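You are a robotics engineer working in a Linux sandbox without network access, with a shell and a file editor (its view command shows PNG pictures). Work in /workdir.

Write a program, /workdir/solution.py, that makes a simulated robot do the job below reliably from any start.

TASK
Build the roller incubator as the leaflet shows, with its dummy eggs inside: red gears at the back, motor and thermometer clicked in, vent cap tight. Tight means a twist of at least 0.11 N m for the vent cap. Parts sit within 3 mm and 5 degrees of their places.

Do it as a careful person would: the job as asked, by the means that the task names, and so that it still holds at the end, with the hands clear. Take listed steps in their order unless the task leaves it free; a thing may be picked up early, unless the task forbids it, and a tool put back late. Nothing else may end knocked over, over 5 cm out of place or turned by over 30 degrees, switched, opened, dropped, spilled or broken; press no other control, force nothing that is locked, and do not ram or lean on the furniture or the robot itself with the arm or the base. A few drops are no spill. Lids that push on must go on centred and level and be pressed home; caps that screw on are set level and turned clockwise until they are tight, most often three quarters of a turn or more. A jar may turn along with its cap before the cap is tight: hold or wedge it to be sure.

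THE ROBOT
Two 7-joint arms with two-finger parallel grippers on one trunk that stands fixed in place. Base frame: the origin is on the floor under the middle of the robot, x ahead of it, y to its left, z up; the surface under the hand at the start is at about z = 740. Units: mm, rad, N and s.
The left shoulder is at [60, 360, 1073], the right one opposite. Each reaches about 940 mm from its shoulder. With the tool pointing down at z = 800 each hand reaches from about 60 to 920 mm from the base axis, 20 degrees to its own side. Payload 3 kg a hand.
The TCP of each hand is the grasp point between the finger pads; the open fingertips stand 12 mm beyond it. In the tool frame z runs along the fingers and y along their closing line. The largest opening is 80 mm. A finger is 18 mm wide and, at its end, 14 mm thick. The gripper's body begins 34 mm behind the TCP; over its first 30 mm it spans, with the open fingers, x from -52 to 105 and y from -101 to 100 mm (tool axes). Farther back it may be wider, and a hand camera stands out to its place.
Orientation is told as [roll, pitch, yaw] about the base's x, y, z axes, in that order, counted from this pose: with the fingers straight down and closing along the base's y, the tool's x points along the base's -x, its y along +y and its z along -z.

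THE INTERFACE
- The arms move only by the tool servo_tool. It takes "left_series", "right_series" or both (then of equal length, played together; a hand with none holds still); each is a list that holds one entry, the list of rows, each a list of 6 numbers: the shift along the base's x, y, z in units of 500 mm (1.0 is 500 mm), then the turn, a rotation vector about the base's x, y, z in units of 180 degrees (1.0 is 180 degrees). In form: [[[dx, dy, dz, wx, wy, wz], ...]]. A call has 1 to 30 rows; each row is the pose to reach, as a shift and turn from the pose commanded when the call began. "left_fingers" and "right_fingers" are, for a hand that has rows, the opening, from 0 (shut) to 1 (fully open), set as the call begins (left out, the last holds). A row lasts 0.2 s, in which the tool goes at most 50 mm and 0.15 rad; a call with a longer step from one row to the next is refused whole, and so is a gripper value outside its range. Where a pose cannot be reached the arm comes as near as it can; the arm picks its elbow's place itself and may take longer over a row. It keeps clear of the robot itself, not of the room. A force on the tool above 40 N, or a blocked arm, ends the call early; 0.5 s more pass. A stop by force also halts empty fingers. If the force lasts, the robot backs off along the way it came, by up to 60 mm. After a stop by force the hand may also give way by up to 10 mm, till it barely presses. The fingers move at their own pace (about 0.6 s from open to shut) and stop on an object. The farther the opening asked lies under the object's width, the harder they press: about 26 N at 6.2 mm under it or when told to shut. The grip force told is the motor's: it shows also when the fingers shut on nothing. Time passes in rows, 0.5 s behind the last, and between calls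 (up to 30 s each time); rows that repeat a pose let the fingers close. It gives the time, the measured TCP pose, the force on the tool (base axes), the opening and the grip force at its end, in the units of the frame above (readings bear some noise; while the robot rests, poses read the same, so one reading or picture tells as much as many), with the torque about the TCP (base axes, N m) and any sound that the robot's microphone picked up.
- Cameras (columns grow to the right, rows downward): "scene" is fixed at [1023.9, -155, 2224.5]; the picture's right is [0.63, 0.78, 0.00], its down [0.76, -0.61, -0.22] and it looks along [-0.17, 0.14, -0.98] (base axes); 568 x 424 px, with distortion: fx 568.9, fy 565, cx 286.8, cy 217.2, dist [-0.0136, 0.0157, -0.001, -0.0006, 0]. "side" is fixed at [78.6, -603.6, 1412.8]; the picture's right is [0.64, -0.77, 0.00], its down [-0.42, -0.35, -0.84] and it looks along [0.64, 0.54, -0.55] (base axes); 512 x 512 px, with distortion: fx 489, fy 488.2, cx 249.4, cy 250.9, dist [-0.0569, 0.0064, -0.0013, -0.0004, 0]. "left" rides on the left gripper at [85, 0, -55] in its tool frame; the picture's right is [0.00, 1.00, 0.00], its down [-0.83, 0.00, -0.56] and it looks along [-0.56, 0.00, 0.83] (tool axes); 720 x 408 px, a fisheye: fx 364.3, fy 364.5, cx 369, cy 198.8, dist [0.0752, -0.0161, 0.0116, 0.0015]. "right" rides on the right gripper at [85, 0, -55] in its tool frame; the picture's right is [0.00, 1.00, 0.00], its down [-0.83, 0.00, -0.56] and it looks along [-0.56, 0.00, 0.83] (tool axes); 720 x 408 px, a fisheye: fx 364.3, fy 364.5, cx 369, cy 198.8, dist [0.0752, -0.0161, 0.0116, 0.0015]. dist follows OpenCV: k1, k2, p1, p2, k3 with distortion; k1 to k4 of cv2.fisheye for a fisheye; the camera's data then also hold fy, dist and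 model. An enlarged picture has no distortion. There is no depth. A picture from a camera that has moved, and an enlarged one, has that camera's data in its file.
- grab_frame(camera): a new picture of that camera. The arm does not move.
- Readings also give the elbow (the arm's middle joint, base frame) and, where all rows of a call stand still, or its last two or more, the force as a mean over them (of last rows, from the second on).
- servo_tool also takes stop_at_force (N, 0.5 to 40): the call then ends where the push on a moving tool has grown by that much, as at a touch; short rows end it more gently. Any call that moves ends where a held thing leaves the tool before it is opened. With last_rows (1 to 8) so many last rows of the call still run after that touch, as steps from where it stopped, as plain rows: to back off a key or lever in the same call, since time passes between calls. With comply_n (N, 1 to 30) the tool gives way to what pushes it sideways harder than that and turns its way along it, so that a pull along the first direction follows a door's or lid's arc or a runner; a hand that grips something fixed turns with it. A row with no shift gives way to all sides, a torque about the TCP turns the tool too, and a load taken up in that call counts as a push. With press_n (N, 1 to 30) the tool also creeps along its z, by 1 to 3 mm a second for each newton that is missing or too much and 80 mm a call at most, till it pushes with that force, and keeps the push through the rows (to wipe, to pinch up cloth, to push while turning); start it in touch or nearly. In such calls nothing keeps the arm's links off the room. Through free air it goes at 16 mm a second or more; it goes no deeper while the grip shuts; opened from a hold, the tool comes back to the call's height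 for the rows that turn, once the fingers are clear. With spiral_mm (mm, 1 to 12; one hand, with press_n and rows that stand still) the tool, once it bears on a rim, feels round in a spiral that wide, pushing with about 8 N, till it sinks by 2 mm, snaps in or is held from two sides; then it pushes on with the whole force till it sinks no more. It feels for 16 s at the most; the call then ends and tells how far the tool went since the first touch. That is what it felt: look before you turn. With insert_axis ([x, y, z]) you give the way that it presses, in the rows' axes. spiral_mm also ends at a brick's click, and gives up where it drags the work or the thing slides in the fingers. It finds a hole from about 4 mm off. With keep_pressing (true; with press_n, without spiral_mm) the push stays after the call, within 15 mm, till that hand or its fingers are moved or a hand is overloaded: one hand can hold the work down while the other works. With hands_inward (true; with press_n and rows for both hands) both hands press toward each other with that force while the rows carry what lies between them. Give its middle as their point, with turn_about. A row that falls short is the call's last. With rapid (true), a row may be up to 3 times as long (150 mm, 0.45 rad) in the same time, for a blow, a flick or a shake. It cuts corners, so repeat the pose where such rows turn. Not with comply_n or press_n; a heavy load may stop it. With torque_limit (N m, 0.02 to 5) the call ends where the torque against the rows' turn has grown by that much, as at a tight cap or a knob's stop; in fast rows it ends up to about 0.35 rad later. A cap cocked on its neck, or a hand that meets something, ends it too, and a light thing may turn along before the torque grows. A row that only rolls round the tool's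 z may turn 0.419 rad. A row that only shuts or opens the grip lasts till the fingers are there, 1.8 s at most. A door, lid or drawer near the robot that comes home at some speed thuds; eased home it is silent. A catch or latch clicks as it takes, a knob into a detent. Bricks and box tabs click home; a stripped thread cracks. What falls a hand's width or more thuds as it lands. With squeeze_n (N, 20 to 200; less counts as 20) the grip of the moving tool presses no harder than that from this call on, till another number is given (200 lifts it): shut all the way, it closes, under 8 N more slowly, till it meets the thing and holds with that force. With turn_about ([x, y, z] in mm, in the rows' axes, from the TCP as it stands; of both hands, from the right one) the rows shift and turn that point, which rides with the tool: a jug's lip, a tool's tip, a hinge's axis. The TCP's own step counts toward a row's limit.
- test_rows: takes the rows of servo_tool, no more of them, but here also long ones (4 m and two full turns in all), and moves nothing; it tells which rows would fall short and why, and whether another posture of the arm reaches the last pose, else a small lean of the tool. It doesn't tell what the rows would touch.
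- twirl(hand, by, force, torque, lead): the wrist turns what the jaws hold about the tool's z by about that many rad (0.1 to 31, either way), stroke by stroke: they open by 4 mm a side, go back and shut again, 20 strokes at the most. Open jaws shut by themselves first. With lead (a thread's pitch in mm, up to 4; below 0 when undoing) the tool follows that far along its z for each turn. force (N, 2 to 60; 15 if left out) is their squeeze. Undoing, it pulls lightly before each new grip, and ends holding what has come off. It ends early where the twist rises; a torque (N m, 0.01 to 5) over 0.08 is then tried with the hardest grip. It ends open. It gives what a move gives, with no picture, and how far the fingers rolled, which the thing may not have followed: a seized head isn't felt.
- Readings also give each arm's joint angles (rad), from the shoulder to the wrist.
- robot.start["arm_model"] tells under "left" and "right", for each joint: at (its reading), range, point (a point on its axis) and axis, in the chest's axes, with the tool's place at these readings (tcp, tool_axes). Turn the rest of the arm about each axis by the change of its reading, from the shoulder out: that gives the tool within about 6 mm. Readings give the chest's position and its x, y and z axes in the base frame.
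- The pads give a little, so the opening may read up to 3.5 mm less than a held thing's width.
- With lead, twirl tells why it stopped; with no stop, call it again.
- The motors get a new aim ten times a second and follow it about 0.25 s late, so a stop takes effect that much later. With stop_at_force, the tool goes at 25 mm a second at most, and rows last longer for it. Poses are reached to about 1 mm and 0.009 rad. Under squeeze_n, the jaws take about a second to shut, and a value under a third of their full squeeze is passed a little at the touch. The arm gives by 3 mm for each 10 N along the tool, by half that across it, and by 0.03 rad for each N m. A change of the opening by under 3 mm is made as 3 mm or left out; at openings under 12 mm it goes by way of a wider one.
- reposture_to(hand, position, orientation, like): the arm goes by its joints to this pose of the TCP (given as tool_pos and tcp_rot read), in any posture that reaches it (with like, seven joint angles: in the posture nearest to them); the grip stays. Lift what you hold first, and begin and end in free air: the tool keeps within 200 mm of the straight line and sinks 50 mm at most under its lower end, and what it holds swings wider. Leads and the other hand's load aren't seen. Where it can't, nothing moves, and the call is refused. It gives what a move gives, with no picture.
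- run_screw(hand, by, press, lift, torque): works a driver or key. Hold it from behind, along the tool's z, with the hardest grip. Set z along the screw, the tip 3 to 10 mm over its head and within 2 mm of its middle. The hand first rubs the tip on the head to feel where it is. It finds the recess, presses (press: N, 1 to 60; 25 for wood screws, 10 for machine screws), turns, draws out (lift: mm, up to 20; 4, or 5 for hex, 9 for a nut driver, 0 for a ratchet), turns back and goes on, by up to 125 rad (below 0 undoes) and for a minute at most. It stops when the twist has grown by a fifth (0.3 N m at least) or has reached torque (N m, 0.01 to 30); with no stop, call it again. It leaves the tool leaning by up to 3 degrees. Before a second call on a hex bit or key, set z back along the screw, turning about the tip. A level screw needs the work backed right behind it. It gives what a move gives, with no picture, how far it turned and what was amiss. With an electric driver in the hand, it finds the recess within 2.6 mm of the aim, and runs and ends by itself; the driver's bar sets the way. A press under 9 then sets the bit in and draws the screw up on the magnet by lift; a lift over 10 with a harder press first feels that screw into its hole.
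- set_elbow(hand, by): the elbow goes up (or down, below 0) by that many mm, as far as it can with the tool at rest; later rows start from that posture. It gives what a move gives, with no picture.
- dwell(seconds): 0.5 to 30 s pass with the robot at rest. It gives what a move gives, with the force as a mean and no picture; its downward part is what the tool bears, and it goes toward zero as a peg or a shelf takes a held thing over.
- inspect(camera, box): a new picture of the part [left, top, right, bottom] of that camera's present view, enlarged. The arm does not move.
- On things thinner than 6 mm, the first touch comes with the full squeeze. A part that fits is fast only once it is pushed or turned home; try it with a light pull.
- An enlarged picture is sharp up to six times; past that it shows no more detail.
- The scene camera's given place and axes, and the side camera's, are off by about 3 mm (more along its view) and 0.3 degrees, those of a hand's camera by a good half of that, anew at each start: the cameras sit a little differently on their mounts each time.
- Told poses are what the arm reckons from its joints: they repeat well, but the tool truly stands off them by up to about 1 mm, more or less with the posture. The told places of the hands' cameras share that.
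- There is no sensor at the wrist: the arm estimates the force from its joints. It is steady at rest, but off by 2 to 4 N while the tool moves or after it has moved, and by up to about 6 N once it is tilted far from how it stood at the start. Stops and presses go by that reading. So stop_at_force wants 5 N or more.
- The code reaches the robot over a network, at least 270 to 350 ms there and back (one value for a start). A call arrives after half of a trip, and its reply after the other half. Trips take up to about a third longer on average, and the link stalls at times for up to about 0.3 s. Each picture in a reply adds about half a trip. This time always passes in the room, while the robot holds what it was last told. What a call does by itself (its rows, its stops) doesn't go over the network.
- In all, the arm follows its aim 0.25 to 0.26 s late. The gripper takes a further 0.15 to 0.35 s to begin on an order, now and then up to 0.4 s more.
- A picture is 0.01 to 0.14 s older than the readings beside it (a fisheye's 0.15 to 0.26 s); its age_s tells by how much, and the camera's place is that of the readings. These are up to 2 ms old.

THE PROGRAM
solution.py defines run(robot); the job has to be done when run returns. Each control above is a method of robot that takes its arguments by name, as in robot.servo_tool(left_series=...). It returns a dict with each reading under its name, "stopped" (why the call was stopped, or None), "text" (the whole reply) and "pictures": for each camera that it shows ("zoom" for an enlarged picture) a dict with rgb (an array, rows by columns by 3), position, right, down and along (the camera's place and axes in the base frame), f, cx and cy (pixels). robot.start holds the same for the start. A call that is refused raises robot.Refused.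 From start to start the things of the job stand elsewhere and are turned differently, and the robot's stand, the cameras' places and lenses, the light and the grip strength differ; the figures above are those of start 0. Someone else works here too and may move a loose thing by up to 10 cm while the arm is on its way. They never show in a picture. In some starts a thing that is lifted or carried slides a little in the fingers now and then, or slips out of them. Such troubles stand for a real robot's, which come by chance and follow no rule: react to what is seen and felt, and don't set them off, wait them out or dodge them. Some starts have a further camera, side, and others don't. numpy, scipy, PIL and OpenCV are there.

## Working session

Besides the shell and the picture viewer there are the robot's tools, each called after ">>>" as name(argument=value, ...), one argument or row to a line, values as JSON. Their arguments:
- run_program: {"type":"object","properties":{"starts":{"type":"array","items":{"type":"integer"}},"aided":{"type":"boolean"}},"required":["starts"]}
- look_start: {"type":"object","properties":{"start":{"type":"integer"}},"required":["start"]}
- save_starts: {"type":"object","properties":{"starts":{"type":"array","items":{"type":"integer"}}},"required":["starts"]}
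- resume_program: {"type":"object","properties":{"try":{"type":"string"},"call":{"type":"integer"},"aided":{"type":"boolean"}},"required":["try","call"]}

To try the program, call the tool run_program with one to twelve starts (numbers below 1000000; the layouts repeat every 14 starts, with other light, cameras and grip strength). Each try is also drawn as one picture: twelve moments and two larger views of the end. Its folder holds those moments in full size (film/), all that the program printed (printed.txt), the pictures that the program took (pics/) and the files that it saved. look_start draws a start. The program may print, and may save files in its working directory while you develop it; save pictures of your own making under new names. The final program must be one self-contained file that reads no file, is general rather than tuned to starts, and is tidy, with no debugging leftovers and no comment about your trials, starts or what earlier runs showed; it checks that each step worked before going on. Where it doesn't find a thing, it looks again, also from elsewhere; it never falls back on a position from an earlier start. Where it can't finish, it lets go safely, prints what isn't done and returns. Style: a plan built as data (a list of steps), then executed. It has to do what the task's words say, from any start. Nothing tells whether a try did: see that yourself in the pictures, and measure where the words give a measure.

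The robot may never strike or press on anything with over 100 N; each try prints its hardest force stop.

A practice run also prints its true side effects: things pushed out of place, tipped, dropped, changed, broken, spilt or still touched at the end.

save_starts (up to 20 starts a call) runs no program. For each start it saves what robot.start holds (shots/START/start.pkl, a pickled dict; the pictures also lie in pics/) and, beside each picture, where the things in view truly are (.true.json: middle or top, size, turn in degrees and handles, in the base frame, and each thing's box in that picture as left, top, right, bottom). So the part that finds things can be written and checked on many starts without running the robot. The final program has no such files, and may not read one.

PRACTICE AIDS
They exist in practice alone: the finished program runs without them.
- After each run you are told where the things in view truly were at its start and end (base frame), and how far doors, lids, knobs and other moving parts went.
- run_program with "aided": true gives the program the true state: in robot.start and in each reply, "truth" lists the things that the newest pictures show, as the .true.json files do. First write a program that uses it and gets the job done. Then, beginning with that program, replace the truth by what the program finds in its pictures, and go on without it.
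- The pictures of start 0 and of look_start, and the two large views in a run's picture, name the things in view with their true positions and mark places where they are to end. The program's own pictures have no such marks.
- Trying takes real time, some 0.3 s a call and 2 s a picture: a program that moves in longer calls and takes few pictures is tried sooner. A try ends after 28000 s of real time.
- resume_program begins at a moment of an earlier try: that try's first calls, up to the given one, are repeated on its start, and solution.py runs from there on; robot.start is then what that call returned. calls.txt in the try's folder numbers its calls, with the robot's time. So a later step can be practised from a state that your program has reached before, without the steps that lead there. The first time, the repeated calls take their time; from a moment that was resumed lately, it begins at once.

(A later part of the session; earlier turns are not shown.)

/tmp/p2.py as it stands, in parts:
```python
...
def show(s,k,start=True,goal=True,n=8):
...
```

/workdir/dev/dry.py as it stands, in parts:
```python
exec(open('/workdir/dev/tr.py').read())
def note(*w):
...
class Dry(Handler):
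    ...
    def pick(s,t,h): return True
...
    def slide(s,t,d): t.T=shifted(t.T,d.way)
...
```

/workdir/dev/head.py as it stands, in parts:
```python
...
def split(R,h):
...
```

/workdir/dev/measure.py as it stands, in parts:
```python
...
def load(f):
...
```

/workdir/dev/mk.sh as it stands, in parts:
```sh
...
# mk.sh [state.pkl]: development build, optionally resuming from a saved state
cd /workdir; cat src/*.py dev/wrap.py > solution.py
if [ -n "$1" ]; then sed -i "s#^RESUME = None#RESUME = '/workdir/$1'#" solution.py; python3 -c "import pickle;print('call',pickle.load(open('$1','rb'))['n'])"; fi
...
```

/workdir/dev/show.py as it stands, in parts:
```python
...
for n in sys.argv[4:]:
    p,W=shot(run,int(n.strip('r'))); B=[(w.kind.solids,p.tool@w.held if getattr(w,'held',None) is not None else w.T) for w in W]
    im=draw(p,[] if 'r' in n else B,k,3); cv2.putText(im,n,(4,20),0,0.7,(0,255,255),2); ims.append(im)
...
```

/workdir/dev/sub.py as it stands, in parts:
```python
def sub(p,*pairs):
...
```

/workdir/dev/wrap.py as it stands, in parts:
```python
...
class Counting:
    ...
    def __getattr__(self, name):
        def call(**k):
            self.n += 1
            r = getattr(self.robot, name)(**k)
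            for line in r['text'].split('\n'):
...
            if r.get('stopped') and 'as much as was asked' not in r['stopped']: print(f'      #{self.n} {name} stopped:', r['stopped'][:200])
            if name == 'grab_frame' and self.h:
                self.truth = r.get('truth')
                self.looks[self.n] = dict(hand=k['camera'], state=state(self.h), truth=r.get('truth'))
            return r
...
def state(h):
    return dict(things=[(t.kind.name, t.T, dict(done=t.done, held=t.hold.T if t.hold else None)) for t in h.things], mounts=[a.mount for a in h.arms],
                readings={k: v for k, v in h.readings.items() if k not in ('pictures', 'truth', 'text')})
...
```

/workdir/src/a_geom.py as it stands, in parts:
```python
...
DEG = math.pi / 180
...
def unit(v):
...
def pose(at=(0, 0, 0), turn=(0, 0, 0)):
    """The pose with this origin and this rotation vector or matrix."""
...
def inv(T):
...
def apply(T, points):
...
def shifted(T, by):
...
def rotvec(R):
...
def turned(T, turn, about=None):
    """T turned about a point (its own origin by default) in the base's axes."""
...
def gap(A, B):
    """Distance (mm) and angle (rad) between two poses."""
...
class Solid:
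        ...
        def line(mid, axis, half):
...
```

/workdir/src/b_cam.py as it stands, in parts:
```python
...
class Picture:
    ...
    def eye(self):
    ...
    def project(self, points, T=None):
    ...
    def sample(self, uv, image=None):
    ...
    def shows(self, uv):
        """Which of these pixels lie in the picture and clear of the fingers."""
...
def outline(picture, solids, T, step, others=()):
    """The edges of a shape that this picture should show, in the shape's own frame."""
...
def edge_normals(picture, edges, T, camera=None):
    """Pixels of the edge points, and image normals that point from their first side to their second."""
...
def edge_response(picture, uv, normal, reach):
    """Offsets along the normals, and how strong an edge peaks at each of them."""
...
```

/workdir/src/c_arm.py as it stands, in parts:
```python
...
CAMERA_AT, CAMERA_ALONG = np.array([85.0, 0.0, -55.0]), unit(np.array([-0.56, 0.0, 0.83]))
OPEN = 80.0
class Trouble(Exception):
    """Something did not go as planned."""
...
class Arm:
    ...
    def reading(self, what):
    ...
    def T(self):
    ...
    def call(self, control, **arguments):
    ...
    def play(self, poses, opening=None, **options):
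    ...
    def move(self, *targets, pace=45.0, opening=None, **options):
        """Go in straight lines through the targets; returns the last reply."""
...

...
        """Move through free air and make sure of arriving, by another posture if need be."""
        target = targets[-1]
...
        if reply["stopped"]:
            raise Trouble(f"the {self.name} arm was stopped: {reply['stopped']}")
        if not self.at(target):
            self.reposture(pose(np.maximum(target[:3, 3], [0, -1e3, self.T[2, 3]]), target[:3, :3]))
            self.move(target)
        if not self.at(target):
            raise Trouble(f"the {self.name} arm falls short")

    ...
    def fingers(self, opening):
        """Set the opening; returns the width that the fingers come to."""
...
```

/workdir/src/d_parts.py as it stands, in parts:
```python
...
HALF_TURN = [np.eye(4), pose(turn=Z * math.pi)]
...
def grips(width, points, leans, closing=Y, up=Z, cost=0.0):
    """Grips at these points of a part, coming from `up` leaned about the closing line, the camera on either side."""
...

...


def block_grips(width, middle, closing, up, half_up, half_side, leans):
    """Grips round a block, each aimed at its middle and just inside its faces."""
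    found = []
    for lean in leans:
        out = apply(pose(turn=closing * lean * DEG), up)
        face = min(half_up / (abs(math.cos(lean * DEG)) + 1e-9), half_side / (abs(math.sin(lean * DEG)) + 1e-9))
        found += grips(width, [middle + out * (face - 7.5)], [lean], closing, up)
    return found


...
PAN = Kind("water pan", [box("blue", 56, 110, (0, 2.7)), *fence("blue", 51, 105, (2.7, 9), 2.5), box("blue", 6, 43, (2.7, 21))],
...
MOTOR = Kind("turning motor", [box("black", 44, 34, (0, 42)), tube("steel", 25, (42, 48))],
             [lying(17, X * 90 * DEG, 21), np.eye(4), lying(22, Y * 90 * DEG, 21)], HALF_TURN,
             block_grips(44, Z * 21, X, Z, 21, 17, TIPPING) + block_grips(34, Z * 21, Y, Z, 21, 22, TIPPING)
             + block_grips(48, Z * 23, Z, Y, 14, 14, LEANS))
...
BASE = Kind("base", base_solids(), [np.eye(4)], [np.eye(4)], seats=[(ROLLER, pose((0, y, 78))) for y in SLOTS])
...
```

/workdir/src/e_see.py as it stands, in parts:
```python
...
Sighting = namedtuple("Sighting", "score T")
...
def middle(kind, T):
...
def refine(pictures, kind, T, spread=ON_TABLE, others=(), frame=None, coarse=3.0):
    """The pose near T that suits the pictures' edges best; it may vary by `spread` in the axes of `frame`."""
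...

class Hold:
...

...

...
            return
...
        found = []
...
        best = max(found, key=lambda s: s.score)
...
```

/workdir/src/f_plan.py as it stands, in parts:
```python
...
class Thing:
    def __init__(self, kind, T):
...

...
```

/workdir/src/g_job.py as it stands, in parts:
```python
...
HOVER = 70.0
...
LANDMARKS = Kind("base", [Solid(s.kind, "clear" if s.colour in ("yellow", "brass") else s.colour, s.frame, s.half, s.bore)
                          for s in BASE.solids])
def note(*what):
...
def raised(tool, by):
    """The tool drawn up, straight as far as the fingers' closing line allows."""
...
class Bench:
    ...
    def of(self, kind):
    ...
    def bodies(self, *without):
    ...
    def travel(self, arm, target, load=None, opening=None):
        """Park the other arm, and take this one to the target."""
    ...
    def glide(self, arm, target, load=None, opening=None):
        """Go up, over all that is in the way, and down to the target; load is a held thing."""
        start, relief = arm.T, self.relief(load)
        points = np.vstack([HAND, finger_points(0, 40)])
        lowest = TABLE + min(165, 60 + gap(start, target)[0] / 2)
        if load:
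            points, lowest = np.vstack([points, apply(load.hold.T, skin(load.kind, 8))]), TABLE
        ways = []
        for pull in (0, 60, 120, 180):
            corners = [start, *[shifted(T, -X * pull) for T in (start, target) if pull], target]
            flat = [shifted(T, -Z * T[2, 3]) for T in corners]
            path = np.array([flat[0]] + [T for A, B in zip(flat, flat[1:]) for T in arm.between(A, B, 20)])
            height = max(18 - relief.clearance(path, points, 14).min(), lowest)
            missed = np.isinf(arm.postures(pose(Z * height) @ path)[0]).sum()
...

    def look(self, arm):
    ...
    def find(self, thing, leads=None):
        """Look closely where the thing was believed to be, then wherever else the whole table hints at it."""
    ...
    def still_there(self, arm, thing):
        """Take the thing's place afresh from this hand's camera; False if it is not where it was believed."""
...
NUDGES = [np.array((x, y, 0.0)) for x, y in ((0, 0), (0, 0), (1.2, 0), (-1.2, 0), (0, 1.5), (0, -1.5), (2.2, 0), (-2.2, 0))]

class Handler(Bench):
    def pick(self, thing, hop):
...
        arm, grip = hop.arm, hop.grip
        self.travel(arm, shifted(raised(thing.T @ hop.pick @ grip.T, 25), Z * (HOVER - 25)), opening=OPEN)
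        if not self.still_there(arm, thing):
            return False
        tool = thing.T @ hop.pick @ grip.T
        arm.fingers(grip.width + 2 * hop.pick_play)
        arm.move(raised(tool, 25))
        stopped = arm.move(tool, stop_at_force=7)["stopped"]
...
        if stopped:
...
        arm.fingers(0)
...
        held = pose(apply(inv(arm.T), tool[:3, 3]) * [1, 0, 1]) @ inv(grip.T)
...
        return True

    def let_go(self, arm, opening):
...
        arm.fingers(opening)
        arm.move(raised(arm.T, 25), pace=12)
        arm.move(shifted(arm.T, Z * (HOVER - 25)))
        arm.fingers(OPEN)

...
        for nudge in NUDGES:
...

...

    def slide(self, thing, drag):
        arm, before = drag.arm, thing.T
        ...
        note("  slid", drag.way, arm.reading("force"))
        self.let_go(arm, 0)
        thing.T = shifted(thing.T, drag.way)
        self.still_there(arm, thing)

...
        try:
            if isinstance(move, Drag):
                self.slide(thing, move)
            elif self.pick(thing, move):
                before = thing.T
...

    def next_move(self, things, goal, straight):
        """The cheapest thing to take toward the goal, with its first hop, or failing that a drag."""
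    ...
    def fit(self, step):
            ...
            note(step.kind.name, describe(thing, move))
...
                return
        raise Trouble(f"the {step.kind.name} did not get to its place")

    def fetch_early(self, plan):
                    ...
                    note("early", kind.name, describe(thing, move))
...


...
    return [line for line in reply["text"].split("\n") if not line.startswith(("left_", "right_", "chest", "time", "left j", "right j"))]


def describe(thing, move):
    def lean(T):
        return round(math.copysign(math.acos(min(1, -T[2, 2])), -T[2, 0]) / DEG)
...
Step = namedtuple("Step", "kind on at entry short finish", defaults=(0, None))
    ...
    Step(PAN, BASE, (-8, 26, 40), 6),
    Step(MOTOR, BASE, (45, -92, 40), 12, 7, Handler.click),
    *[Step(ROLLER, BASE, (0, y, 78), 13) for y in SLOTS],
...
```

View /tmp/s.png

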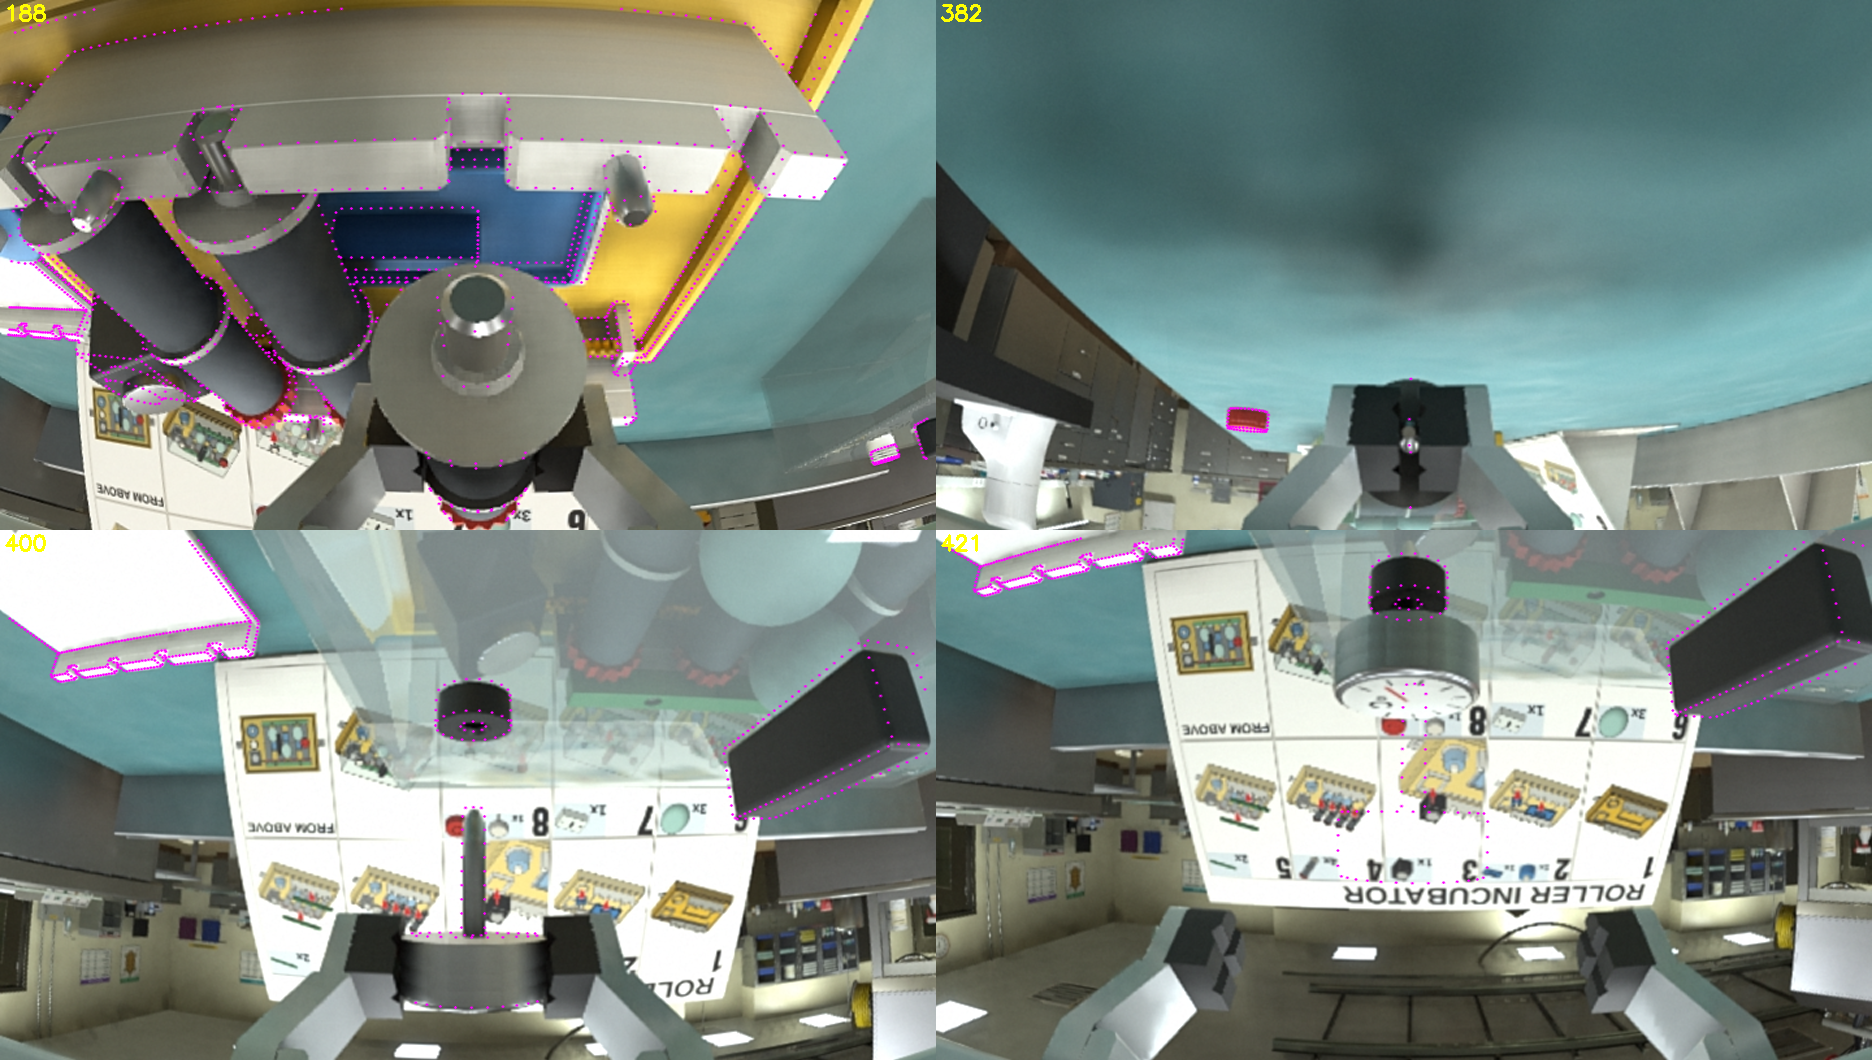

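```bash
cd /workdir; cat > /tmp/e.py <<'E'
exec(open('/workdir/dev/sub.py').read())
sub('src/d_parts.py',('''[np.eye(4)], HALF_TURN, grips(6, [Z * 19.5], (0, 10, 20, 30, 40), X)
           + grips(43, [Z * 20.5], (0, 10, 20, 30), cost=1))''','''[np.eye(4)], HALF_TURN, grips_over(11.5, 6, (0, 10, 20, 30, 40), X) + grips_over(11.5, 43, (0, 10, 20, 30), Y, 1))'''),
('''def block_grips(''','''def grips_over(floor, width, leans, closing, cost=0.0):
    """Grips on a part's z axis with the lowest corners of the fingertips at this height."""
    return [grip for lean in leans for grip in grips(
        width, [Z * (floor + 12 * math.cos(lean * DEG) + 9 * math.sin(lean * DEG))], [lean], closing, cost=cost)]


def block_grips('''))
s=open('src/e_see.py').read()
s+='''

class Hold:
    """How a thing sits in the fingers (T, in the tool's frame), and its edges as the hand's camera saw them then."""

    def __init__(self, picture, kind, T, others):
        self.T = self.first = T
        self.down, world = picture.tool[2, :3] * [-1, 0, -1], picture.tool @ T
        edges = outline(picture, kind.solids, world, 1.5, others)
        self.points = apply(T, edges.points)
        if len(self.points):
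            uv, normals = edge_normals(picture, edges, world)
            offsets, strength = edge_response(picture, uv, normals, 7)
            scale = picture.focal[0] / np.linalg.norm(self.points - CAMERA_AT, axis=1)
            strength = strength * np.exp(-0.5 * (offsets / scale[:, None]) ** 2)
            real, offset = strength.max(1) > 0.3, np.take_along_axis(offsets, strength.argmax(1)[:, None], 1)
            self.points, self.normals, self.shifts = self.points[real], normals[real], (normals * offset)[real]

    def follow(self, picture):
        """Find from a later picture how far the thing has slid down the pads and turned between them."""
        if len(self.points) < 20:
            return
        down = picture.tool[2, :3] * [-1, 0, -1]
        ways = unit(np.array([down] if down @ self.down > 0.95 else [down, down + self.down, self.down]))
        pivot, slides = Z * 5, np.arange(-6, 41) / 3
        step = min(0.5 / np.linalg.norm((self.points - pivot)[:, ::2], axis=1).max(), DEG)
        found = []
        for way in ways:
            for turn in np.arange(-round(0.4 / step), round(0.4 / step) + 1) * step:
                turning = turned(np.eye(4), Y * turn, pivot)
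                uv = picture.project(apply(picture.tool, apply(turning, self.points) + np.outer(slides, way)[:, None])) + self.shifts
                a, b = picture.sample(uv + self.normals), picture.sample(uv - self.normals)
                contrast = np.linalg.norm(a - b, axis=-1) / ((a + b).mean(-1) / 2 + 50)
                match = np.where(picture.shows(uv), contrast ** 2 / (contrast ** 2 + 0.12 ** 2), 0.3).mean(1)
                match -= 0.06 * np.minimum(np.abs(slides), 1) + 0.06 * min(abs(turn) / DEG / 1.5, 1) + 0.15 * abs(turn)
                found.append(Sighting(match.max(), shifted(turning, way * slides[match.argmax()])))
        best = max(found, key=lambda s: s.score)
        note("  in hand", len(self.points), round(best.score, 2), apply(best.T, pivot) - pivot, round(rotvec(best.T)[1] / DEG, 1))
        self.T = best.T @ self.first
'''
open('src/e_see.py','w').write(s)
sub('src/f_plan.py',('self.kind, self.T, self.done, self.drawn = kind, T, False, None','self.kind, self.T, self.hold, self.done, self.drawn = kind, T, None, False, None'))
s=open('src/g_job.py').read()
a=s.index('class Handler('); b=s.index('    def slide(')
s=s[:a]+'''class Handler(Bench):
    def pick(self, thing, hop):
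        """Grip the thing and lift it clear; False if it is not where the plan took it to be."""
        arm, grip = hop.arm, hop.grip
        self.travel(arm, shifted(raised(thing.T @ hop.pick @ grip.T, 25), Z * (HOVER - 25)), opening=OPEN)
        if not self.still_there(arm, thing):
            return False
        tool = thing.T @ hop.pick @ grip.T
        arm.fingers(grip.width + 2 * hop.pick_play)
        arm.move(raised(tool, 25))
        stopped = arm.move(tool, stop_at_force=7)["stopped"]
        if gap(arm.T, tool)[0] > 3.5:
            raise Trouble(f"the fingers met something on their way to the {thing.kind.name}")
        if stopped:
            arm.move(shifted(arm.T, Z))
        arm.fingers(0)
        note("  grip", bool(stopped), arm.T[:3, 3] - tool[:3, 3], arm.width, grip.width, arm.reading("force"))
        if not -4.5 < arm.width - grip.width < 1.5:
            raise Trouble(f"the fingers missed the {thing.kind.name}")
        held = pose(apply(inv(arm.T), tool[:3, 3]) * [1, 0, 1]) @ inv(grip.T)
        thing.hold = Hold(self.look(arm), thing.kind, held, self.bodies(thing))
        arm.go(shifted(arm.T, Z * 25), pace=12)
        return True

    def let_go(self, arm, opening):
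        """Open the fingers this far and draw the hand up; then open them fully."""
        arm.fingers(opening)
        arm.move(raised(arm.T, 25), pace=12)
        arm.move(shifted(arm.T, Z * (HOVER - 25)))
        arm.fingers(OPEN)

    def put(self, thing, hop, step=None):
        """Lower the held thing to the hop's end till it bears, make it fast as the step says, and let go."""
        arm, hold, name = hop.arm, thing.hold, thing.kind.name
        site, entry, short = (self.of(step.on)[0], step.entry, step.short) if step else (None, 2, 0)
        self.travel(arm, shifted(hop.put @ inv(hold.T), Z * (entry + 20)), thing)
        for nudge in NUDGES:
            if arm.width < hop.grip.width - 5:
                raise Trouble(f"the {name} slipped out")
            picture, target = self.look(arm), hop.put
            hold.follow(picture)
            thing.T = picture.tool @ hold.T
            note("  truth", thing)
            if site:
                kind = LANDMARKS if site.kind is BASE else site.kind
                seen = refine([picture], kind, site.T, (0.5, 0.5, 0.1, 1e-4, 1e-4, 0.001), self.bodies(site), coarse=2)
                note("  site", round(seen.score, 2), seen.T[:3, 3] - site.T[:3, 3])
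                target = shifted(seen.T @ inv(site.T) @ target if seen.score > 0.3 else target, nudge)
            tool = target @ inv(hold.T)
            arm.go(shifted(tool, Z * (entry + 6)))
            stopped = arm.move(shifted(tool, -Z * 3), stop_at_force=6)["stopped"]
            note("  set", bool(stopped), arm.T[:3, 3] - tool[:3, 3], arm.reading("force"), arm.width)
            if arm.T[2, 3] - tool[2, 3] < (2 + short if site else 15):
                break
            arm.go(shifted(tool, Z * (entry + 20)))
        else:
            raise Trouble(f"the {name} won't go in")
        fast = not (step and step.finish) or step.finish(self, arm, tool)
        thing.T, thing.hold = hop.put, None
        self.let_go(arm, hop.grip.width + 2 * hop.put_play)
        if step:
            seen = refine([self.look(arm)], thing.kind, target, (1, 1, 0.1, 0.005, 0.005, 0.02), self.bodies(thing), coarse=1.5)
            note("  left", fast, round(seen.score, 2), seen.T[:3, 3] - target[:3, 3], rotvec(seen.T @ inv(target)) / DEG)
            note("  truth", thing)
            thing.done = True
        else:
            self.still_there(arm, thing)

    def click(self, arm, home):
        """Press the held part straight down till it clicks."""
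        reply = arm.play([arm.T] * 3, press_n=30, spiral_mm=3, insert_axis=[0, 0, -1])
        note("  press", arm.T[:3, 3] - home[:3, 3], rotvec(arm.T @ inv(home)) / DEG, arm.reading("force"), brief(reply))
        return True

    def screw(self, arm, home):
        """Turn the held cap till it is tight."""
        for _ in range(5):
            reply = arm.call("twirl", hand=arm.name, by=12, force=20, torque=0.16, lead=2.5)
            note("  twirl", arm.T[:3, 3] - home[:3, 3], arm.reading("torque"), brief(reply))
            if reply["fingers rolled"] < 11:
                return True
        return False

'''+s[b:]
s=s.replace('apply(load.held, skin','apply(load.hold.T, skin')
s=s.replace('''        self.let_go(arm, 0)
        arm.fingers(OPEN)
''','''        self.let_go(arm, 0)
''')
a=s.index('            if isinstance(move, Drag):\n                self.slide(thing, move)\n            elif'); b=s.index('        raise Trouble(f"the {step.kind.name} did not get')
s=s[:a]+'''            self.make(thing, move, step)
            if thing.done:
                return
'''+s[b:]
s=s.replace('''                    if isinstance(move, Drag):
                        self.slide(thing, move)
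                    elif self.pick(thing, move):
                        self.put(thing, move, None, None)
''','''                    self.make(thing, move)
''')
s=s.replace('''    def next_move(''','''    def make(self, thing, move, step=None):
        """Carry out a drag or a hop. If it goes wrong, free the hand and find the thing again."""
        arm, before = move.arm, thing.T
        try:
            if isinstance(move, Drag):
                self.slide(thing, move)
            elif self.pick(thing, move):
                before = thing.T
                self.put(thing, move, step if move.last else None)
        except Trouble as trouble:
            print(f"Trying again, as {trouble}.")
            if thing.hold and arm.width > move.grip.width - 5:
                return self.put(thing, move._replace(put=before @ move.pick, put_play=move.pick_play))
            below = shifted(before, (arm.T[:3, 3] - middle(thing.kind, before)) * [1, 1, 0])
            thing.T, thing.hold = before, None
            self.let_go(arm, arm.width if isinstance(move, Drag) else move.grip.width + 2 * move.pick_play)
            self.find(thing, [below])

    def next_move(''')
s=s.replace('''def describe(''','''def brief(reply):
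    return [line for line in reply["text"].split("\\n") if not line.startswith(("left_", "right_", "chest", "time", "left j", "right j"))]


def describe(''')
s=s.replace("Step(MOTOR, BASE, (45, -92, 40), 12, 6,","Step(MOTOR, BASE, (45, -92, 40), 12, 7,")
open('src/g_job.py','w').write(s)
sub('src/c_arm.py',('def go(self, *targets, opening=None):','def go(self, *targets, **options):'),('reply = self.move(*targets, opening=opening)','reply = self.move(*targets, **options)'))
sub('dev/tr.py',)
sub('dev/show.py',("p.tool@w.held if getattr(w,'held',None) is not None and not w.done and p.arm.width<79 else w.T","p.tool@w.held if getattr(w,'held',None) is not None else w.T"))
sub('dev/wrap.py',("{k: v for k, v in vars(t).items() if k not in ('kind', 'T', 'drawn')}","dict(done=t.done, held=t.hold.T if t.hold else None)"),
("if 'sound' in line or 'heard' in line: print(f'      #{self.n} {name}:', line[:200])","if not line.startswith(('left', 'right', 'chest', 'time', 'stopped', 'fingers rolled', 'strokes')) and name != 'grab_frame' and line.strip(): print(f'      #{self.n} {name}:', line[:200])"))
sub('dev/dry.py',("def put(s,t,h,*a): t.T=h.put","def put(s,t,h,step=None): t.T=h.put; t.done=bool(step)"))
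E
python3 /tmp/e.py; dev/mk.sh; tail -2 runs/012_start13/calls.txt; head -2 runs/012_start13/calls.txt
```

```text
440 1029.7 s servo_tool
441 1032.8 s servo_tool
1 3.2 s servo_tool
2 6.9 s servo_tool
```

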